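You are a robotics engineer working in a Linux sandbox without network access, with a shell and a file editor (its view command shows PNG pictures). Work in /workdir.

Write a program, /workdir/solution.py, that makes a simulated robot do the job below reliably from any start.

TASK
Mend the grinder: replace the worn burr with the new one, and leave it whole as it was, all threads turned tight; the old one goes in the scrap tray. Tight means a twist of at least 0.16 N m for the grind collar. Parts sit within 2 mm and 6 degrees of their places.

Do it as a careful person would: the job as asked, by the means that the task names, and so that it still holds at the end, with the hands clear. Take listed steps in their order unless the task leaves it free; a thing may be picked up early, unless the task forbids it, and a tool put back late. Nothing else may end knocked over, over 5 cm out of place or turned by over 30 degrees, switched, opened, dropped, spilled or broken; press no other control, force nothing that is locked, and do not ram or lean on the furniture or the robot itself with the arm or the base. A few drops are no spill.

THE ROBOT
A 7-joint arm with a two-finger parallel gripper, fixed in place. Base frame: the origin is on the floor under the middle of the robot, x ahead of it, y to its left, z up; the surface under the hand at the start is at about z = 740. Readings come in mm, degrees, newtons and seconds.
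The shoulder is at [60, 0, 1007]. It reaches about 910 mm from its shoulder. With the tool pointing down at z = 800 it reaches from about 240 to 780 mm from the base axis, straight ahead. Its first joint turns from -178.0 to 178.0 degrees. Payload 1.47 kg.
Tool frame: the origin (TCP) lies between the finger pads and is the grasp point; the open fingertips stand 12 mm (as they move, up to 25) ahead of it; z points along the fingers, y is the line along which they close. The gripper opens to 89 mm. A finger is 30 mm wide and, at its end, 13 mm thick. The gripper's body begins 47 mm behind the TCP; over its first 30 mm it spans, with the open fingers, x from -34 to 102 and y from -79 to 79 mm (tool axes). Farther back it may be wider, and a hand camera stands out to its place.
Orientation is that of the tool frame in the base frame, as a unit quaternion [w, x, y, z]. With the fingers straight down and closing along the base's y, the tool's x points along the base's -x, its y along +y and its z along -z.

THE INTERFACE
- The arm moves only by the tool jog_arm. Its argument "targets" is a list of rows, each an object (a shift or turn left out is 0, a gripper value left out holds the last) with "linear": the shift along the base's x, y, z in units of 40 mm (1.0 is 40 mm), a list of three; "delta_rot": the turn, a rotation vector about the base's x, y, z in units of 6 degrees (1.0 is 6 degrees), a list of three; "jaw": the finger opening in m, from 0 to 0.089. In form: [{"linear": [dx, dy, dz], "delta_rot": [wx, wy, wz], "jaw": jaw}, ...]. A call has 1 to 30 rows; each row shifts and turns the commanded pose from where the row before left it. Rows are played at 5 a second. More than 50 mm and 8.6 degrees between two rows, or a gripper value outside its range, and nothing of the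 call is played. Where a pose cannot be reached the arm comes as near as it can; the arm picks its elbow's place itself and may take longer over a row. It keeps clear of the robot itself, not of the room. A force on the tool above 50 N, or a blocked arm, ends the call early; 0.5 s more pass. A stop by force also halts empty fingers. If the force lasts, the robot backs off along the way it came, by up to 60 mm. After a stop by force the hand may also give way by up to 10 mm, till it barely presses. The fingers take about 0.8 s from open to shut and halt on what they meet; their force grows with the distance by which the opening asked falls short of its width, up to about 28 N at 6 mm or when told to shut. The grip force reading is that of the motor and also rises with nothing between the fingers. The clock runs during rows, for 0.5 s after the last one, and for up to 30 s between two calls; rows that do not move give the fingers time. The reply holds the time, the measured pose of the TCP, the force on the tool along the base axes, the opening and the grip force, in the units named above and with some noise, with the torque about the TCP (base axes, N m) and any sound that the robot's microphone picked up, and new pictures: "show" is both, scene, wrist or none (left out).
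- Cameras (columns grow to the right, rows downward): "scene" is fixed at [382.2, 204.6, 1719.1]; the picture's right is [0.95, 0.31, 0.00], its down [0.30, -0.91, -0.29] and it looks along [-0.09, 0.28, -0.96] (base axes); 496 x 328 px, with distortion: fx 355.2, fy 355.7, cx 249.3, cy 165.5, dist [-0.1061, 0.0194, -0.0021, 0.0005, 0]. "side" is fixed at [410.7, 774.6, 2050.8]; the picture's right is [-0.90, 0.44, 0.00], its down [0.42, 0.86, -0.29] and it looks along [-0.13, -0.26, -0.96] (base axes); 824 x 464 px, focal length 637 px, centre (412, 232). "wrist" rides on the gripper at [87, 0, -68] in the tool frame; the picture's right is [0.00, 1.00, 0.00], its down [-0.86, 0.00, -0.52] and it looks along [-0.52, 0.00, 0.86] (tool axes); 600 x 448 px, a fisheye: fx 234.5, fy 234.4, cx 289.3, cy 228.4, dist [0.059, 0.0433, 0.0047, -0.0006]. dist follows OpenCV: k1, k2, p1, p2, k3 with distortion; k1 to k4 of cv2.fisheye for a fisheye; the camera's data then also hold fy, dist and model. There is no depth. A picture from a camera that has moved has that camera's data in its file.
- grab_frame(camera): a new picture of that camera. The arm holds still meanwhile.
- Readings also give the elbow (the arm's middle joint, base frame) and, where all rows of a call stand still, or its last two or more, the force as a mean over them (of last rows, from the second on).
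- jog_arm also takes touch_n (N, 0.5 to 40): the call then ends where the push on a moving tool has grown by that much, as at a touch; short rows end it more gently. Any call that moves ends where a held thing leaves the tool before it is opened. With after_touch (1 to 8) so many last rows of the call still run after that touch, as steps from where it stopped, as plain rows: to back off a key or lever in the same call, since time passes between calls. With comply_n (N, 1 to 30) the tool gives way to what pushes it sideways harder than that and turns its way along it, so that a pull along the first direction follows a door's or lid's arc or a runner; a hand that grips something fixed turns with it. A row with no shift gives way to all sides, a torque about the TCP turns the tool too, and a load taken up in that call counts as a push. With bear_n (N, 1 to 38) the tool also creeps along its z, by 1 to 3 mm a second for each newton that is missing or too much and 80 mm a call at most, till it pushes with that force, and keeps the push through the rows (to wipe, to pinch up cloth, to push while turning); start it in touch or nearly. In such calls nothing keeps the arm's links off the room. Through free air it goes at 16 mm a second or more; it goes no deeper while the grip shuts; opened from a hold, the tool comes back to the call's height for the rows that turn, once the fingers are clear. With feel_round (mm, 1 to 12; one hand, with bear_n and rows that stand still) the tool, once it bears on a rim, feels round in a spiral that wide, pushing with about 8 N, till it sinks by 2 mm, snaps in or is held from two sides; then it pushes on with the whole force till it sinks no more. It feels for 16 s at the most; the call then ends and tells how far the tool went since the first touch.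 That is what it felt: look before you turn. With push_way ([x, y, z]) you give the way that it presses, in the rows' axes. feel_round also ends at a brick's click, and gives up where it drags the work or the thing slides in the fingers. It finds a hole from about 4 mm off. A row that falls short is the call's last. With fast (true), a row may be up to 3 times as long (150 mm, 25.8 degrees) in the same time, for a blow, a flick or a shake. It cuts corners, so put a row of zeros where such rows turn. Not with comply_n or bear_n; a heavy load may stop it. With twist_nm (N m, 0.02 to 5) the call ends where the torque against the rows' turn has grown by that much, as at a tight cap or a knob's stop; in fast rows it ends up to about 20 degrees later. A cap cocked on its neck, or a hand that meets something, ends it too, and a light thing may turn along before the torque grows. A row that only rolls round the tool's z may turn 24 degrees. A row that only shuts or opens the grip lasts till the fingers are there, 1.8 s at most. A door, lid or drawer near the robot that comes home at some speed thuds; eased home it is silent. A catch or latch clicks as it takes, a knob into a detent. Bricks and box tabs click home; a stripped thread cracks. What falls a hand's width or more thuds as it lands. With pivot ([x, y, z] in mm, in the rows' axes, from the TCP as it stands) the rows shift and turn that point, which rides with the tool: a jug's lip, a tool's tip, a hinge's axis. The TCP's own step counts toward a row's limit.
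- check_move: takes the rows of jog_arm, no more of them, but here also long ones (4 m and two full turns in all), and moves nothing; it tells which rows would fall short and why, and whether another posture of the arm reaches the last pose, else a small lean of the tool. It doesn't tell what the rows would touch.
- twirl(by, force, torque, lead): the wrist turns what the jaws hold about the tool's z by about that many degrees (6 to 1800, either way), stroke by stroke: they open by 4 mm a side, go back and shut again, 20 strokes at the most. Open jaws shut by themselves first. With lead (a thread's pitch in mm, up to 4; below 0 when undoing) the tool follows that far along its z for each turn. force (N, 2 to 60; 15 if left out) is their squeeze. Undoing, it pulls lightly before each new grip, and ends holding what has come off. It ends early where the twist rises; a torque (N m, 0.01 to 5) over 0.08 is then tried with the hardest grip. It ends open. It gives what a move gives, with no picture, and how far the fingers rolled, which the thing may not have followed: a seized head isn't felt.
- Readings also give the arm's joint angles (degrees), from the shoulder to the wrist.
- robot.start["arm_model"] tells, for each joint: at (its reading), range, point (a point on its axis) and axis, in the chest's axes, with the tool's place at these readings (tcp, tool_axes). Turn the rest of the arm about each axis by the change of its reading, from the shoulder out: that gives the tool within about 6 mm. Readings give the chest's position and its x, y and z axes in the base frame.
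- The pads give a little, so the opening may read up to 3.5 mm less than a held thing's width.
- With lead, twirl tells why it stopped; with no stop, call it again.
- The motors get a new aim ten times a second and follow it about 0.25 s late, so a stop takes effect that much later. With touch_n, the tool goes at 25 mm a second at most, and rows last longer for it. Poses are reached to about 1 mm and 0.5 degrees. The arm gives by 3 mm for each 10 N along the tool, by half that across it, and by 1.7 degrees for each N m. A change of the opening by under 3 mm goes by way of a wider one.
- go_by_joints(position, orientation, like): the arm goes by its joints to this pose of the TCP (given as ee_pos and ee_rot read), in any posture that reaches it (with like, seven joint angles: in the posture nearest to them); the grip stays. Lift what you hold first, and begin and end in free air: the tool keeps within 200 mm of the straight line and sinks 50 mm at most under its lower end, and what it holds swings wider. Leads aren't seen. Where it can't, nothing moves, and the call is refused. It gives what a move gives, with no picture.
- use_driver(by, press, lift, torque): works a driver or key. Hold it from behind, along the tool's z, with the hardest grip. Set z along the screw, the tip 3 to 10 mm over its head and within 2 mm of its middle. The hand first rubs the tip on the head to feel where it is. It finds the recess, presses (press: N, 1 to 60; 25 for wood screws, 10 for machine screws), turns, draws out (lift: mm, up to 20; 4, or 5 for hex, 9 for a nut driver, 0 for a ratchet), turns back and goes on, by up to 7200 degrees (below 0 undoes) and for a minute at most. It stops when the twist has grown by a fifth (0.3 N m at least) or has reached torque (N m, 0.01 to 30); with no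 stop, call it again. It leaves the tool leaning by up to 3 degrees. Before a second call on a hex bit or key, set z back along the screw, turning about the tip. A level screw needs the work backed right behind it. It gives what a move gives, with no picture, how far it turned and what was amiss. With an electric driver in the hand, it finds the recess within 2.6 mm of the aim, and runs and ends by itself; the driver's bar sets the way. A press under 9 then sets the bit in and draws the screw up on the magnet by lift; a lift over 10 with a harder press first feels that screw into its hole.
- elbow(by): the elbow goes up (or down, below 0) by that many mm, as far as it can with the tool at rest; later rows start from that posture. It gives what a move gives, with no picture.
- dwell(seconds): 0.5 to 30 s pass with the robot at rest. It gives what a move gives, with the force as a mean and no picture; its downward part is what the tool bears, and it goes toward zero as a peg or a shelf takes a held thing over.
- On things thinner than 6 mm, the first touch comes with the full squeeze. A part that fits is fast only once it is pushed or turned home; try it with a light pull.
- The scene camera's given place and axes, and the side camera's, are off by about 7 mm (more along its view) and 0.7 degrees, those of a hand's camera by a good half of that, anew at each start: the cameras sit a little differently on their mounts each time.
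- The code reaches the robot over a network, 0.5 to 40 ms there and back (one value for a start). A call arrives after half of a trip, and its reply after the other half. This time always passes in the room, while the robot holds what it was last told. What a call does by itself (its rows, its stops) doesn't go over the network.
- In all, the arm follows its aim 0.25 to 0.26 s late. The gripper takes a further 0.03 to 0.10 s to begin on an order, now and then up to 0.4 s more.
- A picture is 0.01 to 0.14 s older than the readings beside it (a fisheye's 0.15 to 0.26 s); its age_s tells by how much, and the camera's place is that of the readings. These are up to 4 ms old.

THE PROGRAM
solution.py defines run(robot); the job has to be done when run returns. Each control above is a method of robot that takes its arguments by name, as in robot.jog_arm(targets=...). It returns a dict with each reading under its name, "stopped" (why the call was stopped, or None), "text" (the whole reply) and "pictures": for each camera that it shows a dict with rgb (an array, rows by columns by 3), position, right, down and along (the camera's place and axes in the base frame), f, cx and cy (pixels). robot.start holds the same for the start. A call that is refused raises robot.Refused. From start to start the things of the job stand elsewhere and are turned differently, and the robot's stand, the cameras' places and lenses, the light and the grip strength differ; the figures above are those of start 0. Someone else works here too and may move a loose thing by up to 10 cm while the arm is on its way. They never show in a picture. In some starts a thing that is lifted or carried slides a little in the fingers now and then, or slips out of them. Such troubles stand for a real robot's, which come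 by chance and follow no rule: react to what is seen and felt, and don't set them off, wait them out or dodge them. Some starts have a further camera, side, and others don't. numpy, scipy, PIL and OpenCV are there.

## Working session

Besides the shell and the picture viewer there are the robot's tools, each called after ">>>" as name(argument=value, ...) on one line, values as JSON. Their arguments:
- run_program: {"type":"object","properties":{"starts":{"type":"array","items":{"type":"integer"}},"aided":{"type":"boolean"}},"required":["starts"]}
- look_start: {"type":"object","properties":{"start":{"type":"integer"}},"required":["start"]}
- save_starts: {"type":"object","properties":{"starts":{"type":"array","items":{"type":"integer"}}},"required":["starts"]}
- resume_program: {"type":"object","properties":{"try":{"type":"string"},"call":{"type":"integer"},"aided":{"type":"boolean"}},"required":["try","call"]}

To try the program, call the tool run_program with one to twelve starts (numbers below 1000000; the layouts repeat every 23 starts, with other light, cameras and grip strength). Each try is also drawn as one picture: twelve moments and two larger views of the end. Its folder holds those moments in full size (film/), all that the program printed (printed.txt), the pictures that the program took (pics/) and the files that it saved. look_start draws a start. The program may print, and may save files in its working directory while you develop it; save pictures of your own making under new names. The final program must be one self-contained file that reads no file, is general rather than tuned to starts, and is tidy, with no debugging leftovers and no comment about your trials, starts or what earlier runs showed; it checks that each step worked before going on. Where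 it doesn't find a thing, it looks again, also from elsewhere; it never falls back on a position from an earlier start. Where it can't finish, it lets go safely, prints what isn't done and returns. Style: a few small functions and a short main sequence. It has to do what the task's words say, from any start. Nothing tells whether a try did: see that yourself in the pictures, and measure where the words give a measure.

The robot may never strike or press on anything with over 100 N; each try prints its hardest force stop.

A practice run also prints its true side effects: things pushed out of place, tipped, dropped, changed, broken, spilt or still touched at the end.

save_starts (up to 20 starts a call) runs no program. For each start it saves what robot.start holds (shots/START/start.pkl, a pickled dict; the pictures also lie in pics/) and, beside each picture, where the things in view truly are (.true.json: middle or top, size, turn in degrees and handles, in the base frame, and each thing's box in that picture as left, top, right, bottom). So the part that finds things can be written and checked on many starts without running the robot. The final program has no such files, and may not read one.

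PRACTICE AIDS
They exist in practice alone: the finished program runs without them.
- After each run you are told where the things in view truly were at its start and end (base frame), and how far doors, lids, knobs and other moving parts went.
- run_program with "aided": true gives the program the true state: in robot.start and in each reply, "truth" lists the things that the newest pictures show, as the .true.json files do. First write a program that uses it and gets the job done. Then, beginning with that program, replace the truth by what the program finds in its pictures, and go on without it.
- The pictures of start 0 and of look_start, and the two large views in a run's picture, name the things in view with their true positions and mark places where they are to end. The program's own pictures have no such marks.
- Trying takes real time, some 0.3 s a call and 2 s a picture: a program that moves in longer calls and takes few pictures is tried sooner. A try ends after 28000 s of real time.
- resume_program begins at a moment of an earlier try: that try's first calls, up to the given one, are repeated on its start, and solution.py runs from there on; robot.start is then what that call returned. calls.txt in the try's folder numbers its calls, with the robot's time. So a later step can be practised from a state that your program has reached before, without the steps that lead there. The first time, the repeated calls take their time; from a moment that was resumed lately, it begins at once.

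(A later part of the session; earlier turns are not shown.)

>>> run_program(starts=[112,113,114,115,116,117,118,119,120,121,122,123], aided=true)

```text
start 112: the program ran to its end; ended at 996 s after 931 calls; force stops 0; side effects: none; picture: runs/051_start112/film.png
truly, at the start (base frame, mm): new burr middle [209.0, 422.0, 752.0], turned -107.0 degrees; burr retainer middle [170.0, 530.0, 838.0], turned 0.0 degrees; bean funnel middle [170.0, 530.0, 873.0], turned 0.0 degrees; grind collar middle [170.0, 530.0, 837.0], turned 0.0 degrees; worn burr middle [170.0, 530.0, 828.0], turned 0.0 degrees; scrap tray top [350.0, 469.0, 744.0], turned -84.0 degrees; scrap tray middle [350.0, 469.0, 754.0], turned -84.0 degrees
truly, at the end (base frame, mm): new burr middle [170.0, 530.0, 828.0], turned 0.0 degrees; bean funnel middle [170.0, 530.0, 873.0], turned -1.0 degrees; grind collar middle [170.0, 530.0, 838.0], turned -1.0 degrees; worn burr middle [351.0, 470.0, 756.0], turned -82.0 degrees; scrap tray top [351.0, 470.0, 744.0], turned -84.0 degrees; scrap tray middle [351.0, 470.0, 754.0], turned -84.0 degrees; grinder leaflet middle [246.0, 889.0, 873.0], turned 4.0 degrees
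Trying again, as the worn burr slipped out of the fingers.
Trying again, as the worn burr slipped out of the fingers.
Trying again, as the worn burr slipped out of the fingers.
The grinder is mended, with its grind collar tightened to 0.28 N m.

start 113: the program ran to its end; ended at 1995 s after 1839 calls; force stops 0; side effects: none; picture: runs/051_start113/film.png
truly, at the start (base frame, mm): new burr middle [186.0, 433.0, 752.0], turned -128.0 degrees; bean funnel middle [170.0, 530.0, 873.0], turned 0.0 degrees; grind collar middle [170.0, 530.0, 837.0], turned 0.0 degrees; worn burr middle [170.0, 530.0, 828.0], turned 0.0 degrees; scrap tray top [437.0, 601.0, 744.0], turned -138.0 degrees
truly, at the end (base frame, mm): new burr middle [170.0, 530.0, 828.0], turned 180.0 degrees; bean funnel middle [170.0, 530.0, 873.0], turned 0.0 degrees; grind collar middle [170.0, 530.0, 838.0], turned 102.0 degrees; worn burr middle [444.0, 608.0, 756.0], turned 25.0 degrees; scrap tray top [445.0, 607.0, 744.0], turned -133.0 degrees; scrap tray middle [445.0, 607.0, 754.0], turned -133.0 degrees; grinder leaflet middle [245.0, 883.0, 873.0], turned 7.0 degrees
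Trying again, as the grind collar slipped out of the fingers.
Trying again, as something is in the way of the grind collar.
Trying again, as the burr retainer slipped out of the fingers.
Trying again, as the burr retainer slipped out of the fingers.
Trying again, as the burr retainer slipped out of the fingers.
Trying again, as the burr retainer slipped out of the fingers.
The grinder is mended, with its grind collar tightened to 0.29 N m.

start 114: the program ran to its end; ended at 1181 s after 1272 calls; force stops 0; side effects: burr worn was dropped, not set down; grinder collar was dropped, not set down; picture: runs/051_start114/film.png
truly, at the start (base frame, mm): new burr middle [427.0, 416.0, 752.0], turned -79.0 degrees; bean funnel middle [220.0, 530.0, 873.0], turned 0.0 degrees; grind collar middle [220.0, 530.0, 837.0], turned 0.0 degrees; worn burr middle [220.0, 530.0, 828.0], turned 0.0 degrees; scrap tray top [403.0, 541.0, 744.0], turned 26.0 degrees
truly, at the end (base frame, mm): new burr middle [220.0, 530.0, 828.0], turned 0.0 degrees; burr retainer middle [221.0, 530.0, 838.0], turned 0.0 degrees; bean funnel middle [77.0, 545.0, 766.0], turned 68.0 degrees; grind collar middle [62.0, 831.0, 769.0], turned 42.0 degrees; worn burr middle [26.0, 673.0, 756.0], turned 146.0 degrees; scrap tray top [1.0, 697.0, 744.0], turned 11.0 degrees; scrap tray middle [1.0, 697.0, 754.0], turned 11.0 degrees; grinder leaflet middle [360.0, 804.0, 873.0], turned -8.0 degrees
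Trying again, as the grind collar slipped out of the fingers.
Trying again, as the worn burr slipped out of the fingers.
Trying again, as the grind collar slipped out of the fingers.
Trying again, as the grind collar is not to be found.
Trying again, as the grind collar is not to be found.
Trying again, as the grind collar is not to be found.
Trying again, as the grind collar is not to be found.
Stopped, as the grind collar is not to be found. Not done: put on the grind collar, put on the bean funnel.

start 115: the program ran to its end; ended at 799 s after 752 calls; force stops 0; side effects: none; picture: runs/051_start115/film.png
truly, at the start (base frame, mm): new burr middle [371.0, 433.0, 752.0], turned -114.0 degrees; bean funnel middle [220.0, 530.0, 873.0], turned 0.0 degrees; grind collar middle [220.0, 530.0, 837.0], turned 0.0 degrees; worn burr middle [220.0, 530.0, 828.0], turned 0.0 degrees; scrap tray top [375.0, 561.0, 744.0], turned 26.0 degrees
truly, at the end (base frame, mm): new burr middle [220.0, 530.0, 828.0], turned -180.0 degrees; burr retainer middle [220.0, 530.0, 838.0], turned 6.0 degrees; bean funnel middle [220.0, 529.0, 873.0], turned 0.0 degrees; grind collar middle [220.0, 530.0, 838.0], turned 171.0 degrees; worn burr middle [375.0, 561.0, 756.0], turned 17.0 degrees; scrap tray top [375.0, 561.0, 744.0], turned 26.0 degrees; scrap tray middle [375.0, 561.0, 754.0], turned 26.0 degrees; grinder leaflet middle [257.0, 782.0, 873.0], turned 2.0 degrees
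Trying again, as the grind collar slipped out of the fingers.
The grinder is mended, with its grind collar tightened to 0.27 N m.

start 116: the program ran to its end; ended at 741 s after 662 calls; force stops 0; side effects: burr worn was dropped, not set down; picture: runs/051_start116/film.png
truly, at the start (base frame, mm): new burr middle [303.0, 312.0, 752.0], turned 171.0 degrees; bean funnel middle [120.0, 480.0, 873.0], turned 0.0 degrees; grind collar middle [120.0, 480.0, 837.0], turned 0.0 degrees; worn burr middle [120.0, 480.0, 828.0], turned 0.0 degrees; scrap tray top [295.0, 556.0, 744.0], turned -104.0 degrees
truly, at the end (base frame, mm): new burr middle [120.0, 480.0, 828.0], turned 180.0 degrees; burr retainer middle [120.0, 481.0, 838.0], turned -1.0 degrees; bean funnel middle [120.0, 480.0, 873.0], turned 4.0 degrees; grind collar middle [120.0, 480.0, 838.0], turned 2.0 degrees; worn burr middle [297.0, 632.0, 756.0], turned -74.0 degrees; scrap tray top [308.0, 617.0, 744.0], turned -107.0 degrees; scrap tray middle [308.0, 617.0, 754.0], turned -107.0 degrees; grinder leaflet middle [88.0, 824.0, 873.0], turned 4.0 degrees
Trying again, as the bean funnel slipped out of the fingers.
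Trying again, as the worn burr slipped out of the fingers.
The grinder is mended, with its grind collar tightened to 0.27 N m.

start 117: the program ran to its end; ended at 921 s after 934 calls; force stops 0; side effects: burr worn was dropped, not set down; picture: runs/051_start117/film.png
truly, at the start (base frame, mm): new burr middle [183.0, 313.0, 752.0], turned 35.0 degrees; bean funnel middle [220.0, 430.0, 873.0], turned 0.0 degrees; grind collar middle [220.0, 430.0, 837.0], turned 0.0 degrees; worn burr middle [220.0, 430.0, 828.0], turned 0.0 degrees; scrap tray top [424.0, 437.0, 744.0], turned -23.0 degrees
truly, at the end (base frame, mm): new burr middle [183.0, 313.0, 752.0], turned 35.0 degrees; burr retainer middle [75.0, 574.0, 745.0], turned 45.0 degrees; bean funnel middle [94.0, 466.0, 766.0], turned 60.0 degrees; grind collar middle [307.0, 318.0, 759.0], turned 173.0 degrees; worn burr middle [305.0, 317.0, 789.0], turned -69.0 degrees; scrap tray top [442.0, 466.0, 744.0], turned -43.0 degrees; scrap tray middle [442.0, 466.0, 754.0], turned -43.0 degrees; pump barrel middle [742.0, 480.0, 825.0], turned 0.0 degrees
Trying again, as the worn burr slipped out of the fingers.
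Trying again, as the worn burr slipped out of the fingers.
Trying again, as the worn burr is not to be found.
Trying again, as the worn burr is not to be found.
Trying again, as the worn burr is not to be found.
Stopped, as the worn burr is not to be found. Not done: scrap the worn burr, find the slots for the burr, put on the new burr, put on the burr retainer, put on the grind collar, put on the bean funnel.

start 118: the program ran to its end; ended at 725 s after 664 calls; force stops 0; side effects: none; picture: runs/051_start118/film.png
truly, at the start (base frame, mm): new burr middle [263.0, 431.0, 752.0], turned -94.0 degrees; bean funnel middle [120.0, 480.0, 873.0], turned 0.0 degrees; grind collar middle [120.0, 480.0, 837.0], turned 0.0 degrees; worn burr middle [120.0, 480.0, 828.0], turned 0.0 degrees; scrap tray top [286.0, 533.0, 744.0], turned 9.0 degrees; grinder leaflet middle [57.0, 780.0, 873.0], turned -13.0 degrees
truly, at the end (base frame, mm): new burr middle [121.0, 480.0, 828.0], turned 0.0 degrees; burr retainer middle [120.0, 481.0, 838.0], turned 0.0 degrees; bean funnel middle [121.0, 480.0, 873.0], turned -14.0 degrees; grind collar middle [120.0, 480.0, 838.0], turned 23.0 degrees; worn burr middle [347.0, 569.0, 763.0], turned -147.0 degrees; scrap tray top [344.0, 567.0, 744.0], turned 36.0 degrees; grinder leaflet middle [57.0, 780.0, 873.0], turned -13.0 degrees; scrap tray middle [344.0, 567.0, 754.0], turned 36.0 degrees
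Trying again, as the bean funnel slipped out of the fingers.
Trying again, as the grind collar slipped out of the fingers.
Trying again, as the worn burr slipped out of the fingers.
The grinder is mended, with its grind collar tightened to 0.27 N m.

start 119: the program ran to its end; ended at 1495 s after 1415 calls; force stops 0; side effects: none; picture: runs/051_start119/film.png
truly, at the start (base frame, mm): new burr middle [79.0, 500.0, 752.0], turned 54.0 degrees; bean funnel middle [170.0, 530.0, 873.0], turned 0.0 degrees; grind collar middle [170.0, 530.0, 837.0], turned 0.0 degrees; worn burr middle [170.0, 530.0, 828.0], turned 0.0 degrees; scrap tray top [438.0, 511.0, 744.0], turned -142.0 degrees
truly, at the end (base frame, mm): new burr middle [170.0, 530.0, 828.0], turned 1.0 degrees; burr retainer middle [171.0, 530.0, 838.0], turned -1.0 degrees; bean funnel middle [503.0, 978.0, 768.0], turned 84.0 degrees; grind collar middle [170.0, 530.0, 838.0], turned 146.0 degrees; worn burr middle [444.0, 516.0, 756.0], turned -10.0 degrees; scrap tray top [443.0, 515.0, 744.0], turned -143.0 degrees; scrap tray middle [443.0, 515.0, 754.0], turned -143.0 degrees; grinder leaflet middle [106.0, 857.0, 873.0], turned -9.0 degrees
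Trying again, as the grind collar slipped out of the fingers.
Trying again, as the worn burr slipped out of the fingers.
Trying again, as the bean funnel slipped out of the fingers.
Trying again, as the bean funnel is not to be found.
Trying again, as the bean funnel is not to be found.
Trying again, as the bean funnel is not to be found.
Trying again, as the bean funnel is not to be found.
Stopped, as the bean funnel is not to be found. Not done: put on the bean funnel.

start 120: the program ran to its end; ended at 1270 s after 1187 calls; force stops 0; side effects: none; picture: runs/051_start120/film.png
truly, at the start (base frame, mm): new burr middle [383.0, 282.0, 752.0], turned -105.0 degrees; bean funnel middle [220.0, 430.0, 873.0], turned 0.0 degrees; grind collar middle [220.0, 430.0, 837.0], turned 0.0 degrees; worn burr middle [220.0, 430.0, 828.0], turned 0.0 degrees; scrap tray top [446.0, 475.0, 744.0], turned -29.0 degrees; grinder leaflet middle [276.0, 730.0, 873.0], turned 2.0 degrees
truly, at the end (base frame, mm): new burr middle [220.0, 430.0, 828.0], turned 0.0 degrees; burr retainer middle [220.0, 430.0, 838.0], turned 150.0 degrees; bean funnel middle [220.0, 430.0, 873.0], turned 2.0 degrees; grind collar middle [220.0, 430.0, 838.0], turned -3.0 degrees; worn burr middle [449.0, 473.0, 763.0], turned 66.0 degrees; scrap tray top [454.0, 484.0, 744.0], turned -30.0 degrees; scrap tray middle [454.0, 484.0, 754.0], turned -30.0 degrees; grinder leaflet middle [274.0, 734.0, 873.0], turned 1.0 degrees
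Trying again, as the burr retainer slipped out of the fingers.
Trying again, as the worn burr slipped out of the fingers.
Trying again, as the burr retainer slipped out of the fingers.
The grinder is mended, with its grind collar tightened to 0.31 N m.

start 121: the program ran to its end; ended at 595 s after 551 calls; force stops 0; side effects: none; picture: runs/051_start121/film.png
truly, at the start (base frame, mm): new burr middle [329.0, 382.0, 752.0], turned -171.0 degrees; burr retainer middle [270.0, 480.0, 838.0], turned 0.0 degrees; bean funnel middle [270.0, 480.0, 873.0], turned 0.0 degrees; grind collar middle [270.0, 480.0, 837.0], turned 0.0 degrees; worn burr middle [270.0, 480.0, 828.0], turned 0.0 degrees; scrap tray top [488.0, 579.0, 744.0], turned 17.0 degrees
truly, at the end (base frame, mm): new burr middle [270.0, 480.0, 828.0], turned 0.0 degrees; burr retainer middle [270.0, 480.0, 838.0], turned -13.0 degrees; bean funnel middle [270.0, 479.0, 873.0], turned 0.0 degrees; grind collar middle [270.0, 480.0, 838.0], turned -2.0 degrees; worn burr middle [487.0, 578.0, 756.0], turned 1.0 degrees; scrap tray top [488.0, 579.0, 744.0], turned 17.0 degrees; grinder leaflet middle [146.0, 723.0, 873.0], turned 6.0 degrees; scrap tray middle [488.0, 579.0, 754.0], turned 17.0 degrees
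Trying again, as the burr retainer slipped out of the fingers.
The grinder is mended, with its grind collar tightened to 0.30 N m.

start 122: the program ran to its end; ended at 1137 s after 1046 calls; force stops 0; side effects: none; picture: runs/051_start122/film.png
truly, at the start (base frame, mm): new burr middle [553.0, 450.0, 752.0], turned 13.0 degrees; bean funnel middle [270.0, 430.0, 873.0], turned 0.0 degrees; grind collar middle [270.0, 430.0, 837.0], turned 0.0 degrees; worn burr middle [270.0, 430.0, 828.0], turned 0.0 degrees; scrap tray top [446.0, 313.0, 744.0], turned -65.0 degrees
truly, at the end (base frame, mm): new burr middle [270.0, 431.0, 828.0], turned -1.0 degrees; burr retainer middle [270.0, 431.0, 838.0], turned -1.0 degrees; bean funnel middle [270.0, 430.0, 873.0], turned 36.0 degrees; grind collar middle [270.0, 430.0, 838.0], turned 5.0 degrees; worn burr middle [447.0, 313.0, 756.0], turned -13.0 degrees; scrap tray top [446.0, 313.0, 744.0], turned -65.0 degrees; scrap tray middle [446.0, 313.0, 754.0], turned -65.0 degrees; grinder leaflet middle [183.0, 745.0, 873.0], turned -11.0 degrees
Trying again, as the worn burr slipped out of the fingers.
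Trying again, as the new burr slipped out of the fingers.
Trying again, as the new burr slipped out of the fingers.
The grinder is mended, with its grind collar tightened to 0.27 N m.

start 123: the program ran to its end; ended at 1200 s after 1071 calls; force stops 0; side effects: grinder collar was dropped, not set down; picture: runs/051_start123/film.png
truly, at the start (base frame, mm): new burr middle [371.0, 290.0, 752.0], turned 36.0 degrees; bean funnel middle [220.0, 430.0, 873.0], turned 0.0 degrees; grind collar middle [220.0, 430.0, 837.0], turned 0.0 degrees; worn burr middle [220.0, 430.0, 828.0], turned 0.0 degrees; scrap tray top [436.0, 497.0, 744.0], turned 7.0 degrees
truly, at the end (base frame, mm): new burr middle [221.0, 431.0, 828.0], turned 0.0 degrees; bean funnel middle [220.0, 431.0, 873.0], turned 127.0 degrees; grind collar middle [220.0, 430.0, 838.0], turned -158.0 degrees; worn burr middle [436.0, 496.0, 756.0], turned 44.0 degrees; scrap tray top [436.0, 497.0, 744.0], turned 7.0 degrees; grinder leaflet middle [259.0, 699.0, 873.0], turned -7.0 degrees; scrap tray middle [436.0, 497.0, 754.0], turned 7.0 degrees
Trying again, as the grind collar slipped out of the fingers.
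Trying again, as the grind collar slipped out of the fingers.
Trying again, as the grind collar slipped out of the fingers.
Trying again, as the grind collar does not sit right.
The grinder is mended, with its grind collar tightened to 0.27 N m.
```

```bash
cd /workdir; for s in 112 113 114 116 117 118 119 120 122 123; do echo "--- $s"; grep -n "HARNESS\|TROUBLE\|heard\|left the tool\|== tumbled" runs/051_start$s/log.txt | cut -c1-200 | sed 's/ F=.*w=/ w=/' | head -24; done
```

```text
--- 112
300:== HARNESS drop worn burr 6 7
302:      | heard: thud
303:!! TROUBLE in look_at_tray  : the worn burr slipped out of the fingers
482:== tumbled worn burr 0.86 [222.8 339.7 752. ] 180 0 true [223.0, 338.0, 752.0] 180
498:== HARNESS drop worn burr 3 13
500:      | heard: thud
501:!! TROUBLE in look_at_tray  : the worn burr slipped out of the fingers
686:== tumbled worn burr 0.87 [244.  354.6 752. ] 180 0 true [244.0, 353.0, 752.0] 180
708:== HARNESS drop worn burr 0 6
710:!! TROUBLE in put_down  : the worn burr slipped out of the fingers
908:== tumbled worn burr 0.85 [231.8 347.5 752. ] 180 0 true [232.0, 346.0, 752.0] 180
--- 113
183:== HARNESS drop grind collar 10 17
185:      | heard: thud
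186:!! TROUBLE in put_down  : the grind collar slipped out of the fingers
394:== tumbled grind collar 0.80 [397.1 515.1 768.3] 90 120 true [398.0, 516.0, 769.0] 90
412:!! TROUBLE in lift grind collar : something is in the way of the grind collar
617:== tumbled grind collar 0.82 [396.9 515.1 768.3] 90 120 true [398.0, 516.0, 769.0] 90
818:== tumbled grind collar 0.84 [330.4 424.8 768.3] 90 20 true [331.0, 425.0, 769.0] 90
1106:== HARNESS drop burr retainer 1 10
1108:      | heard: thud
1109:!! TROUBLE in insert  : the burr retainer slipped out of the fingers
1193:== HARNESS drop burr retainer 1 4
1195:!! TROUBLE in insert  : the burr retainer slipped out of the fingers
1394:== tumbled burr retainer 0.91 [240.8 532.9 762.5] 90 0 true [241.0, 533.0, 763.0] 90
1428:#1029 jog_arm n=16  t=1038.1 p=[289.6, 421.5, 783.6] a=[-174.0, 64.8, -0.1] j7=156.0 w=0.0 stopped in row 16: the held thing left the tool; the commande
1429:!! TROUBLE in tip_over burr retainer : the burr retainer slipped out of the fingers
1728:== tumbled burr retainer 0.90 [286.2 417.3 745.5] 180 0 true [287.0, 417.0, 745.0] 180
1757:#1275 jog_arm n=21  t=1314.1 p=[142.3, 438.2, 900.4] a=[-94.5, -0.1, 0.1] j7=-6.4 w=0.0 stopped in row 13: the held thing left the tool; the commanded pose
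1758:      | heard: thud
1759:!! TROUBLE in set_upright burr retainer : the burr retainer slipped out of the fingers
2166:== tumbled burr retainer 0.88 [198.4 429.7 745.5] 180 0 true [199.0, 431.0, 745.0] 180
--- 114
203:== HARNESS drop grind collar 4 7
205:      | heard: thud
206:!! TROUBLE in put_down  : the grind collar slipped out of the fingers
357:== HARNESS drop worn burr 2 6
359:!! TROUBLE in look_at_tray  : the worn burr slipped out of the fingers
537:== HARNESS drop grind collar 4 8
539:!! TROUBLE in insert  : the grind collar slipped out of the fingers
758:!! TROUBLE in find_tumbled grind collar : the grind collar is not to be found
981:== tumbled grind collar 0.48 [476.2 532.1 768.3] 90 130 true [62.0, 831.0, 769.0] 90
1185:!! TROUBLE in find_tumbled grind collar : the grind collar is not to be found
1381:!! TROUBLE in find_tumbled grind collar : the grind collar is not to be found
1571:!! TROUBLE in find_tumbled grind collar : the grind collar is not to be found
1767:!! TROUBLE in find_tumbled grind collar : the grind collar is not to be found
--- 116
139:== HARNESS drop bean funnel 3 8
141:      | heard: thud
142:!! TROUBLE in put_down  : the bean funnel slipped out of the fingers
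348:== tumbled bean funnel 0.91 [ 33.3 512.7 766.1] 63 350 true [34.0, 513.0, 767.0] 63
570:== HARNESS drop worn burr 2 6
572:      | heard: thud
573:!! TROUBLE in put_down  : the worn burr slipped out of the fingers
--- 117
348:== HARNESS drop worn burr 4 6
350:      | heard: thud
351:!! TROUBLE in look_at_tray  : the worn burr slipped out of the fingers
537:== tumbled worn burr 0.80 [327.6 424.6 752. ] 180 0 true [329.0, 426.0, 752.0] 180
557:== HARNESS drop worn burr 4 9
559:!! TROUBLE in look_at_tray  : the worn burr slipped out of the fingers
742:!! TROUBLE in find_tumbled worn burr : the worn burr is not to be found
914:!! TROUBLE in find_tumbled worn burr : the worn burr is not to be found
1086:!! TROUBLE in find_tumbled worn burr : the worn burr is not to be found
1270:!! TROUBLE in find_tumbled worn burr : the worn burr is not to be found
--- 118
104:== HARNESS drop bean funnel 7 10
106:      | heard: thud
107:!! TROUBLE in put_down  : the bean funnel slipped out of the fingers
216:== HARNESS drop grind collar 4 6
218:      | heard: thud
219:!! TROUBLE in put_down  : the grind collar slipped out of the fingers
352:== HARNESS drop worn burr 2 5
354:!! TROUBLE in look_at_tray  : the worn burr slipped out of the fingers
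538:== tumbled worn burr 0.83 [290.8 360.9 758.5] 90 170 true [291.0, 361.0, 759.0] 90
--- 119
184:== HARNESS drop grind collar 0 5
186:!! TROUBLE in put_down  : the grind collar slipped out of the fingers
471:== HARNESS drop worn burr 1 6
473:!! TROUBLE in put_down  : the worn burr slipped out of the fingers
664:== tumbled worn burr 0.89 [350.3 455.9 752. ] 180 0 true [350.0, 454.0, 752.0] 180
959:== HARNESS drop bean funnel 2 5
961:      | heard: thud
962:!! TROUBLE in insert  : the bean funnel slipped out of the fingers
1155:!! TROUBLE in find_tumbled bean funnel : the bean funnel is not to be found
1348:!! TROUBLE in find_tumbled bean funnel : the bean funnel is not to be found
1541:!! TROUBLE in find_tumbled bean funnel : the bean funnel is not to be found
1737:!! TROUBLE in find_tumbled bean funnel : the bean funnel is not to be found
1934:!! TROUBLE in find_tumbled bean funnel : the bean funnel is not to be found
--- 120
242:== HARNESS drop burr retainer 3 8
244:!! TROUBLE in put_down  : the burr retainer slipped out of the fingers
310:== HARNESS drop worn burr 1 6
312:      | heard: thud
313:!! TROUBLE in look_at_tray  : the worn burr slipped out of the fingers
517:== tumbled worn burr 0.85 [466.8 370.2 758.5] 90 160 true [467.0, 370.0, 759.0] 90
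636:== HARNESS drop burr retainer 0 4
638:      | heard: thud
639:!! TROUBLE in insert  : the burr retainer slipped out of the fingers
1302:== tumbled burr retainer 0.94 [138.1 533.1 745.5] 180 0 true [138.0, 534.0, 748.0] 173
--- 122
327:== HARNESS drop worn burr 6 7
329:      | heard: thud
330:!! TROUBLE in look_at_tray  : the worn burr slipped out of the fingers
427:== HARNESS drop new burr 9 10
429:      | heard: thud
430:!! TROUBLE in insert  : the new burr slipped out of the fingers
624:== tumbled new burr 0.75 [512.1 489.4 752. ] 180 0 true [512.0, 490.0, 752.0] 180
647:== HARNESS drop new burr 11 17
649:      | heard: thud
650:!! TROUBLE in set_upright new burr : the new burr slipped out of the fingers
836:== tumbled new burr 0.78 [254.8 336.5 752. ] 180 0 true [255.0, 337.0, 752.0] 180
1071:== tumbled new burr 0.70 [503. 485. 752.] 180 0 true [503.0, 485.0, 752.0] 180
--- 123
200:== HARNESS drop grind collar 6 8
202:      | heard: thud
203:!! TROUBLE in put_down  : the grind collar slipped out of the fingers
511:== HARNESS drop grind collar 5 8
513:!! TROUBLE in insert  : the grind collar slipped out of the fingers
664:== HARNESS drop grind collar 4 5
666:!! TROUBLE in insert  : the grind collar slipped out of the fingers
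909:== tumbled grind collar 0.94 [117.  365.7 759.5] 180 0 true [117.0, 367.0, 759.0] 180
1102:!! TROUBLE in put_on grind collar : the grind collar does not sit right
```

```bash
cd /workdir; grep -n "HARNESS\|TROUBLE\|heard\|left the tool\|== tumbled\|>> lift\|>> release" runs/050_start101/log.txt | cut -c1-200 | sed 's/ F=.*w=/ w=/' | sed -n 10,45p; ls runs/047_start163 runs/051_start116; cat runs/047_start163/printed.txt; grep -rl "dropped" runs/*/*.txt runs/*/*.json 2>/dev/null | head; echo; sed -n '1040,1125p' runs/051_start123/log.txt | cut -c1-200 | grep -v "^#.*\(check_move\|grab_frame\)"
```

```text
601:>> lift bean funnel 
664:>> lift grind collar 
702:>> release  grind collar
745:>> lift burr retainer 
762:>> release  burr retainer
807:>> lift worn burr 
817:== HARNESS drop worn burr 1 5
819:      | heard: thud
820:!! TROUBLE in look_at_tray  : the worn burr slipped out of the fingers
822:>> release  worn burr
854:>> lift worn burr 
885:== HARNESS drop worn burr 1 3
887:      | heard: thud
888:!! TROUBLE in put_down  : the worn burr slipped out of the fingers
890:>> release  worn burr
1087:== tumbled worn burr 0.80 [331.  684.6 758.5] 90 100 true [331.0, 685.0, 763.0] 90
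1104:!! TROUBLE in look_at_tray  : the hand's way is blocked or out of reach
1294:== tumbled worn burr 0.83 [330.7 685.  758.5] 90 100 true [331.0, 685.0, 763.0] 90
1348:>> lift new burr 
1363:>> release  new burr
1402:>> lift burr retainer 
1421:>> release  burr retainer
1459:>> lift grind collar 
1471:#1070 jog_arm n=5  t=1066.7 p=[260.2, 542.8, 909.0] a=[-125.9, 0.2, -0.3] j7=10.2 w=0.0 stopped in row 4: the held thing left the tool; the commanded p
1472:      | heard: thud
1473:!! TROUBLE in insert  : the grind collar slipped out of the fingers
1475:>> release  grind collar
1699:== tumbled grind collar 0.80 [260.8 598.5 768.3] 90 130 true [260.0, 599.0, 769.0] 90
1715:>> lift grind collar 
1910:== tumbled grind collar 0.82 [315.3 457.9 768.3] 90 30 true [315.0, 458.0, 768.0] 90
1926:>> lift grind collar 
2101:== tumbled grind collar 0.94 [ 45.2 422.9 759.5] 180 0 true [45.0, 423.0, 759.0] 180
2110:>> lift grind collar 
2119:#1539 jog_arm n=4  t=1513.5 p=[45.1, 423.3, 911.3] a=[-0.3, 0.2, 0.1] j7=-84.4 w=0.0 stopped in row 4: the held thing left the tool; the commanded pose is 
2120:!! TROUBLE in set_upright grind collar : the grind collar slipped out of the fingers
2122:>> release  grind collar
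runs/047_start163:
calls.txt
film
film.png
pics
printed.txt
solution.py

runs/051_start116:
calls.txt
film
film.png
log.txt
pics
printed.txt
solution.py
truth.jsonl
Trying again, as the worn burr slipped out of the fingers.
Trying again, as the worn burr is not in the tray.
Trying again, as the worn burr is not in the tray.
Trying again, as the worn burr is not in the tray.
Trying again, as the worn burr is not in the tray.
Stopped, as the worn burr is not in the tray. Not done: scrap the worn burr, find the slots for the burr, put on the new burr, put on the burr retainer, put on the grind collar, put on the bean funnel.

#778 jog_arm n=1  t=785.1 p=[219.7, 429.4, 922.6] a=[29.9, -0.1, -0.1] j7=-140.2 F=[0.5, 0.4, -0.1] T=[0.0, 0.01, -0.01] w=77.3 
#779 jog_arm n=1 {'touch_n': 6} t=786.8 p=[220.0, 431.3, 892.7] a=[29.9, -0.1, -0.3] j7=-140.5 F=[0.0, -0.1, 0.3] T=[0.03, -0.02, -0.01] w=77.3 
#780 jog_arm n=2  t=787.8 p=[220.1, 430.9, 892.7] a=[29.9, -0.1, -0.3] j7=-140.6 F=[-0.08, -0.23, -0.29] T=[-0.02, 0.0, 0.0] w=77.3 
   .. cross_sight grind collar [220.3 429.5 857. ] -> [220.3 429.5 857. ]
== found grind collar [220.3 429.5 857. ] err (array([ 0.3, -0.5, -5. ]), 'yaw', -162.0, 'tilt', 0, 'call', 781) facing 1075.1 pose [29.5  0. ]
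#782 jog_arm n=9 {'touch_n': 6} t=790.2 p=[219.9, 429.8, 849.7] a=[29.9, -0.1, -0.3] j7=-141.2 F=[-1.0, -0.5, -0.2] T=[-0.02, 0.01, -0.01] w=77.3 
#783 jog_arm n=1  t=790.9 p=[220.0, 430.2, 847.5] a=[29.9, -0.1, -0.3] j7=-141.2 F=[0.2, -0.1, -0.1] T=[-0.01, 0.0, 0.02] w=77.3 
#784 jog_arm n=1  t=791.6 p=[220.0, 430.0, 847.3] a=[29.4, 0.2, 0.2] j7=-141.4 F=[-0.2, 0.3, 0.2] T=[-0.02, -0.03, -0.03] w=77.3 
#785 jog_arm n=1  t=792.4 p=[220.1, 429.8, 848.5] a=[29.4, 0.2, 0.2] j7=-141.4 F=[-0.2, 0.2, -0.3] T=[0.01, -0.03, -0.04] w=77.3 
#786 jog_arm n=3  t=793.9 p=[220.1, 429.8, 848.6] a=[29.4, 0.2, 0.2] j7=-141.4 F=[0.12, 0.2, 0.02] T=[-0.01, -0.05, -0.01] w=57.9 
#787 jog_arm n=25 {'twist_nm': 0.15} t=799.5 p=[220.1, 430.0, 848.1] a=[-105.4, 0.1, 0.2] j7=-7.5 F=[0.02, 3.01, -0.18] T=[0.02, 0.01, 0.03] w=57.9 
#788 jog_arm n=25 {'twist_nm': 0.15} t=805.0 p=[220.4, 429.9, 847.2] a=[119.5, 0.1, 0.4] j7=125.1 F=[-1.75, 2.91, -0.17] T=[0.0, 0.02, 0.02] w=57.9 
#789 jog_arm n=2  t=806.5 p=[221.1, 429.2, 848.4] a=[119.3, 0.0, 0.3] j7=125.2 F=[-0.38, 0.76, -0.97] T=[0.02, 0.0, 0.0] w=68.3 
#790 jog_arm n=13  t=809.9 p=[220.5, 429.4, 848.0] a=[29.7, 0.0, 0.4] j7=-141.3 F=[-0.6, -0.3, 0.4] T=[-0.04, -0.03, 0.0] w=68.3 
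#791 jog_arm n=1  t=810.6 p=[220.4, 429.4, 848.1] a=[29.5, 0.0, 0.4] j7=-141.2 F=[-0.3, -0.9, 0.5] T=[0.02, 0.0, 0.0] w=68.3 
#792 jog_arm n=1  t=811.3 p=[220.4, 429.4, 848.1] a=[29.5, -0.2, -0.1] j7=-140.5 F=[-0.2, -0.2, -0.3] T=[0.0, -0.02, 0.01] w=68.3 
#793 jog_arm n=1  t=812.1 p=[219.4, 429.9, 848.0] a=[29.5, -0.2, -0.1] j7=-140.4 F=[0.8, -0.2, -0.7] T=[-0.01, 0.02, 0.03] w=68.3 
#794 jog_arm n=1  t=812.8 p=[219.5, 429.9, 847.9] a=[29.5, -0.2, -0.1] j7=-140.4 F=[-0.1, -0.1, -0.1] T=[0.02, -0.01, 0.0] w=68.3 
#795 jog_arm n=1  t=813.5 p=[220.3, 429.3, 846.9] a=[29.5, -0.2, -0.1] j7=-140.5 F=[-0.4, 1.1, 0.1] T=[0.0, -0.02, 0.02] w=68.3 
#796 jog_arm n=1  t=814.3 p=[220.2, 429.3, 846.9] a=[29.5, -0.2, -0.1] j7=-140.5 F=[-0.5, -1.0, -0.3] T=[0.02, -0.03, -0.03] w=68.3 
#797 jog_arm n=3  t=815.8 p=[221.0, 430.4, 847.4] a=[29.5, 0.2, 0.2] j7=-141.3 F=[0.95, 1.69, -0.05] T=[-0.04, 0.04, 0.0] w=58.0 
#798 jog_arm n=25 {'twist_nm': 0.15} t=821.4 p=[219.9, 429.2, 846.7] a=[-105.2, -0.1, 0.2] j7=-7.3 F=[-1.23, -2.19, 0.18] T=[0.03, -0.04, -0.01] w=58.0 
#799 jog_arm n=25 {'twist_nm': 0.15} t=826.9 p=[219.6, 430.5, 846.1] a=[119.5, 0.0, 0.3] j7=124.6 F=[-2.49, 1.78, -0.02] T=[0.04, 0.03, 0.02] w=58.0 
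#800 jog_arm n=2  t=828.0 p=[220.8, 430.1, 847.1] a=[119.5, 0.0, 0.3] j7=124.6 F=[-0.8, 0.37, -0.56] T=[-0.02, 0.01, -0.01] w=68.6 
#801 jog_arm n=13  t=831.2 p=[221.1, 429.9, 846.6] a=[29.7, 0.3, 0.2] j7=-141.3 F=[-0.4, 0.4, 0.0] T=[-0.02, -0.03, 0.01] w=68.6 
#802 jog_arm n=1  t=831.9 p=[221.1, 429.9, 846.6] a=[29.7, 0.3, 0.2] j7=-141.3 F=[0.0, 0.6, -0.4] T=[0.0, 0.01, 0.02] w=68.6 
#803 jog_arm n=1  t=832.6 p=[220.1, 430.2, 846.8] a=[29.7, 0.2, 0.2] j7=-141.2 F=[-0.1, -0.5, 0.5] T=[-0.01, -0.01, 0.0] w=68.6 
#804 jog_arm n=3  t=834.0 p=[220.2, 429.8, 847.0] a=[29.5, 0.3, -0.3] j7=-140.7 F=[-0.55, -1.63, 0.75] T=[0.02, 0.09, -0.05] w=57.9 
#805 jog_arm n=25 {'twist_nm': 0.15} t=839.5 p=[220.1, 429.8, 846.5] a=[-105.4, 0.2, -0.3] j7=-7.8 F=[-1.62, -2.33, 0.36] T=[0.07, 0.0, 0.03] w=57.9 
#806 jog_arm n=25 {'twist_nm': 0.15} t=845.1 p=[220.0, 429.9, 846.0] a=[119.5, 0.1, -0.3] j7=125.1 F=[-1.43, -2.73, -0.37] T=[0.0, 0.01, 0.01] w=57.9 
#807 jog_arm n=2  t=846.2 p=[220.7, 430.1, 846.3] a=[119.5, 0.1, -0.3] j7=125.1 F=[-0.28, -0.44, -0.03] T=[-0.03, -0.05, -0.03] w=68.4 
#808 jog_arm n=13  t=849.4 p=[220.0, 430.4, 847.1] a=[29.8, 0.1, -0.1] j7=-141.1 F=[0.4, 0.5, 0.6] T=[-0.02, 0.03, 0.03] w=68.4 
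#809 jog_arm n=1  t=850.1 p=[219.7, 430.3, 847.0] a=[29.5, 0.1, -0.1] j7=-140.8 F=[0.9, 0.2, 0.0] T=[0.01, 0.0, -0.01] w=68.4 
#810 jog_arm n=1  t=850.8 p=[219.8, 430.3, 847.0] a=[29.5, 0.1, -0.1] j7=-140.8 F=[0.2, 0.1, 0.7] T=[0.01, -0.03, 0.0] w=68.4 
#811 jog_arm n=1  t=851.6 p=[219.8, 430.3, 847.0] a=[29.5, 0.1, -0.1] j7=-140.8 F=[0.8, 0.7, -0.7] T=[0.01, -0.02, 0.03] w=68.4 
#812 jog_arm n=1  t=852.3 p=[220.7, 429.6, 845.9] a=[29.5, 0.1, -0.1] j7=-140.9 F=[-0.1, -0.3, 0.0] T=[0.0, 0.01, 0.03] w=68.4 
#813 jog_arm n=1  t=853.0 p=[220.6, 429.7, 846.0] a=[29.5, 0.1, -0.1] j7=-140.9 F=[-0.5, 0.4, -0.6] T=[-0.03, 0.04, 0.05] w=68.4 
#814 jog_arm n=1  t=853.8 p=[220.7, 429.8, 845.0] a=[29.5, 0.1, -0.1] j7=-141.0 F=[0.0, 0.3, -0.4] T=[0.01, 0.02, 0.0] w=68.4 
#815 jog_arm n=3  t=855.1 p=[221.2, 430.5, 845.1] a=[29.4, -0.3, 0.2] j7=-140.8 F=[0.2, -0.08, 0.02] T=[0.03, 0.02, -0.01] w=58.1 
#816 jog_arm n=25 {'twist_nm': 0.15} t=860.6 p=[219.9, 428.8, 844.4] a=[-105.5, -0.6, 0.2] j7=-7.2 F=[-1.22, -3.49, 0.18] T=[-0.03, -0.03, -0.01] w=58.1 
#817 jog_arm n=25 {'twist_nm': 0.15} t=865.6 p=[219.5, 430.7, 843.9] a=[132.9, -0.2, 0.2] j7=111.2 F=[-0.8, -0.5, -0.3] T=[0.01, 0.0, -0.21] w=58.1 stopped in row 22: the torque grew by the amount ask
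#818 jog_arm n=3 {'twist_nm': 0.3} t=867.1 p=[219.5, 430.7, 843.9] a=[131.0, -0.2, 0.1] j7=113.2 F=[-0.16, -0.35, -0.08] T=[0.02, 0.01, 0.2] w=58.1 
#819 jog_arm n=3 {'twist_nm': 0.3} t=868.3 p=[219.5, 430.7, 843.9] a=[128.5, -0.2, 0.1] j7=115.6 F=[0.14, 0.08, -0.41] T=[0.03, -0.02, 0.23] w=58.1 
#820 jog_arm n=3 {'twist_nm': 0.3} t=869.4 p=[219.5, 430.7, 843.9] a=[126.1, -0.2, 0.1] j7=117.9 F=[0.39, -0.03, -0.15] T=[-0.01, -0.03, 0.29] w=58.1 
== twist 0.29
#821 jog_arm n=2  t=870.8 p=[218.9, 431.3, 843.7] a=[125.6, -0.2, 0.1] j7=118.5 F=[-0.02, -0.14, 0.1] T=[0.03, 0.01, -0.01] w=76.4 
>> find grind collar 
#823 jog_arm n=3  t=871.9 p=[219.1, 432.0, 910.6] a=[125.6, -0.3, 0.0] j7=122.8 F=[0.4, -0.8, 0.6] T=[-0.04, -0.01, 0.03] w=76.4 
#824 jog_arm n=16  t=875.7 p=[190.4, 347.3, 909.0] a=[-110.1, 0.0, -0.3] j7=10.2 F=[-0.7, -0.4, -0.2] T=[0.02, -0.04, -0.01] w=76.4 
#825 jog_arm n=2  t=876.6 p=[190.6, 347.5, 908.9] a=[-110.4, -0.0, -0.2] j7=10.3 F=[-0.02, 0.22, 0.0] T=[0.01, 0.01, -0.01] w=76.4 
   .. find_face grind collar [220.2 430.  857. ] 26 -> [220.  429.8 853.3]
#827 jog_arm n=2  t=877.6 p=[190.5, 347.5, 908.9] a=[-110.4, -0.0, -0.2] j7=10.3 F=[-0.11, 0.09, -0.1] T=[0.0, 0.02, 0.0] w=76.4 
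#828 jog_arm n=3  t=878.9 p=[220.9, 429.3, 908.4] a=[-110.4, -0.1, -0.1] j7=-1.8 F=[-0.3, -0.1, 0.7] T=[0.01, -0.01, -0.04] w=76.4 
#829 jog_arm n=1  t=879.6 p=[221.4, 429.1, 923.1] a=[-110.4, 0.1, -0.2] j7=-1.0 F=[-0.4, 0.4, 0.2] T=[0.0, -0.03, 0.0] w=76.4 
#830 jog_arm n=1 {'touch_n': 6} t=881.4 p=[220.1, 428.4, 892.3] a=[-110.4, -0.0, -0.2] j7=-2.7 F=[-0.3, -0.2, 0.2] T=[-0.01, -0.04, 0.02] w=76.4 
#831 jog_arm n=2  t=882.3 p=[220.2, 428.3, 892.2] a=[-110.4, -0.0, -0.2] j7=-2.7 F=[0.37, -0.15, -0.07] T=[0.01, -0.02, 0.04] w=76.4 
   .. cross_sight grind collar [220.  429.9 857. ] -> [220.  429.9 854.2]
== found grind collar [220.  429.9 854.2] err (array([ 0. , -0.1, -2.8]), 'yaw', -156.0, 'tilt', 0, 'call', 832) facing 0.9 pose [-110.4    0. ]
!! TROUBLE in put_on grind collar : the grind collar does not sit right
>> let_go  
#833 jog_arm n=2  t=883.5 p=[220.1, 428.4, 892.2] a=[-110.4, -0.1, 0.3] j7=-2.1 F=[0.14, 0.24, -0.07] T=[0.0, 0.02, 0.0] w=88.6 
#834 jog_arm n=2 {'touch_n': 15} t=884.6 p=[220.8, 429.2, 906.4] a=[-110.4, -0.1, 0.3] j7=-1.3 F=[0.4, 0.6, 0.5] T=[0.02, 0.01, 0.01] w=88.6 
#835 jog_arm n=1  t=885.3 p=[219.7, 429.6, 906.6] a=[-110.4, -0.1, 0.3] j7=-1.2 F=[0.9, -0.5, 0.1] T=[0.05, -0.01, 0.0] w=88.6 
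>> put_on grind collar 
>> uncover_and_check grind collar 
>> take_off grind collar 
>> free_place grind collar 
#838 jog_arm n=6  t=887.1 p=[291.8, 290.2, 905.5] a=[-128.3, 0.3, -0.0] j7=14.1 F=[-1.4, 0.7, -0.3] T=[0.02, -0.02, -0.03] w=88.6 
#839 jog_arm n=2  t=888.0 p=[292.1, 290.5, 905.5] a=[-128.3, 0.1, 0.0] j7=14.1 F=[0.14, 0.12, 0.17] T=[0.04, -0.02, -0.02] w=88.6 
   .. is_bare [346.2 358.  740. ] -> True
== free (array([346.2, 358. , 779. ]), np.float64(-83.64032618998715))
>> find grind collar 
#842 jog_arm n=4  t=889.5 p=[191.0, 346.8, 907.4] a=[-110.5, 0.1, 0.1] j7=11.3 F=[0.3, 0.3, -0.7] T=[0.0, -0.01, 0.03] w=88.6 
#843 jog_arm n=2  t=890.4 p=[191.2, 346.5, 907.2] a=[-110.6, 0.1, 0.1] j7=11.2 F=[0.11, 0.31, -0.57] T=[-0.02, 0.0, 0.0] w=88.6 
   .. find_face grind collar [220.2 430.  857. ] 26 -> [220.3 429.8 853.3]
#845 jog_arm n=2  t=891.6 p=[191.2, 346.5, 907.3] a=[-110.1, 0.2, -0.0] j7=10.7 F=[0.11, 0.11, -0.02] T=[0.01, 0.01, 0.01] w=76.2 
#846 jog_arm n=18  t=895.8 p=[221.4, 429.3, 909.9] a=[109.8, 0.1, 0.1] j7=138.8 F=[0.4, -0.4, 0.7] T=[0.03, 0.01, 0.02] w=76.2 
```

```bash
cd /workdir; grep -n "HARNESS\|TROUBLE\|heard\|left the tool\|== tumbled\|>> lift\|>> release\|== found\|>> tip\|>> insert\|>> put_down" runs/051_start123/log.txt | cut -c1-170 | sed 's/ F=.*w=/ w=/' | sed -n '8,200p' | grep -v "funnel\|retainer\|burr"; awk 'NR>=1125' runs/051_start123/log.txt | grep -B4 ">> release  grind collar" | cut -c1-200
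```

```text
169:>> lift grind collar 
197:>> put_down  grind collar
200:== HARNESS drop grind collar 6 8
202:      | heard: thud
203:!! TROUBLE in put_down  : the grind collar slipped out of the fingers
205:>> release  grind collar
244:== found grind collar [ 27.1 557.3 779. ] err (array([ 0.1, -1.7,  0. ]), 'yaw', 13.0, 'tilt', 0, 'call', 188) facing 1090.1 pose [-70.3   0. ]
498:== found grind collar [ 27.3 557.9 779. ] err (array([ 0.3, -1.1,  0. ]), 'yaw', 13.0, 'tilt', 0, 'call', 379) facing 1090.1 pose [-70.3   0. ]
499:>> lift grind collar 
509:>> insert  grind collar
511:== HARNESS drop grind collar 5 8
513:!! TROUBLE in insert  : the grind collar slipped out of the fingers
515:>> release  grind collar
617:== found grind collar [101.6 348.7 779. ] err (array([-0.4, -0.3,  0. ]), 'yaw', 176.0, 'tilt', 0, 'call', 469) facing 1075.4 pose [-100.    0.]
651:== found grind collar [101.9 348.7 779. ] err (array([-0.1, -0.3,  0. ]), 'yaw', 176.0, 'tilt', 0, 'call', 494) facing 1075.4 pose [-100.    0.]
652:>> lift grind collar 
662:>> insert  grind collar
664:== HARNESS drop grind collar 4 5
666:!! TROUBLE in insert  : the grind collar slipped out of the fingers
668:>> release  grind collar
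909:== tumbled grind collar 0.94 [117.  365.7 759.5] 180 0 true [117.0, 367.0, 759.0] 180
925:>> lift grind collar 
937:>> tip_over grind collar 
945:>> tip_over grind collar 
974:== found grind collar [345.2 339.4 779. ] err (array([-0.8, -0.6,  0. ]), 'yaw', -57.0, 'tilt', 0, 'call', 727) facing 1179.8 pose [4.4 0. ]
1009:== found grind collar [345.  339.5 779. ] err (array([-1. , -0.5,  0. ]), 'yaw', -57.0, 'tilt', 0, 'call', 753) facing 1179.8 pose [4.4 0. ]
1010:>> lift grind collar 
1017:>> insert  grind collar
1027:>> release  grind collar
1045:== found grind collar [220.3 429.5 857. ] err (array([ 0.3, -0.5, -5. ]), 'yaw', -162.0, 'tilt', 0, 'call', 781) facing 1075.1 pose [29.5  0. ]
1101:== found grind collar [220.  429.9 854.2] err (array([ 0. , -0.1, -2.8]), 'yaw', -156.0, 'tilt', 0, 'call', 832) facing 0.9 pose [-110.4    0. ]
1102:!! TROUBLE in put_on grind collar : the grind collar does not sit right
1131:== found grind collar [220.3 429.8 857. ] err (array([ 0.3, -0.2,  0. ]), 'yaw', -156.0, 'tilt', 0, 'call', 850) facing 0.9 pose [-250.4    0. ]
1132:>> lift grind collar 
1155:>> put_down  grind collar
1162:>> release  grind collar
1185:== found grind collar [345.7 356.3 779. ] err (array([-0.3, -0.7,  0. ]), 'yaw', -130.0, 'tilt', 0, 'call', 895) facing 1106.0 pose [-174.4    0. ]
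1220:== found grind collar [345.7 356.2 779. ] err (array([-0.3, -0.8,  0. ]), 'yaw', -130.0, 'tilt', 0, 'call', 921) facing 1106.0 pose [-174.4    0. ]
1221:>> lift grind collar 
1229:>> insert  grind collar
1237:>> release  grind collar
1255:== found grind collar [220.  429.7 857. ] err (array([-0. , -0.3, -5. ]), 'yaw', -161.0, 'tilt', 0, 'call', 948) facing 1075.2 pose [29.6  0. ]
1313:== found grind collar [220.1 430.  857. ] err (array([0.1, 0. , 0. ]), 'yaw', -158.0, 'tilt', 0, 'call', 1001) facing -3.0 pose [-110.4    0. ]
#874 jog_arm n=5  t=952.0 p=[347.7, 356.2, 908.1] a=[14.8, 0.1, 0.0] j7=-144.0 F=[0.0, 0.1, -1.1] T=[0.02, -0.03, -0.01] w=57.9 
#875 jog_arm n=4  t=953.3 p=[347.8, 357.2, 802.1] a=[14.8, 0.0, 0.0] j7=-146.8 F=[-0.6, 0.4, -1.1] T=[-0.01, 0.01, -0.01] w=57.9 
#876 jog_arm n=5 {'touch_n': 4} t=954.8 p=[346.6, 357.6, 779.6] a=[14.9, 0.1, 0.0] j7=-147.4 F=[1.1, 0.4, -0.4] T=[-0.02, 0.02, -0.04] w=57.9 
#877 jog_arm n=7 {'touch_n': 3} t=956.6 p=[346.1, 356.7, 767.6] a=[14.8, 0.0, 0.0] j7=-147.6 F=[-0.4, -0.1, -0.5] T=[-0.01, -0.04, -0.02] w=57.9 stopped in row 6: the force on the tool changed by as m
>> release  grind collar
--
#932 jog_arm n=1  t=1011.3 p=[220.5, 430.8, 863.6] a=[154.2, 0.0, 0.1] j7=96.4 F=[-0.3, 0.6, -0.9] T=[-0.01, 0.0, 0.03] w=56.5 
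#933 jog_arm n=1  t=1012.0 p=[220.1, 430.0, 863.3] a=[154.2, 0.0, 0.1] j7=96.4 F=[1.0, 0.0, -1.2] T=[-0.02, 0.02, -0.01] w=56.5 
#934 jog_arm n=6 {'touch_n': 4} t=1013.8 p=[219.5, 430.2, 852.5] a=[154.2, 0.1, 0.1] j7=96.7 F=[-0.6, 0.5, 0.2] T=[-0.03, -0.03, 0.05] w=56.5 stopped in row 6: the force on the tool changed by as much
#935 jog_arm n=1  t=1014.5 p=[219.6, 430.2, 852.5] a=[154.7, -0.3, 0.2] j7=95.7 F=[-2.4, -0.7, 2.0] T=[-0.06, -0.07, 0.0] w=56.5 
>> release  grind collar
```

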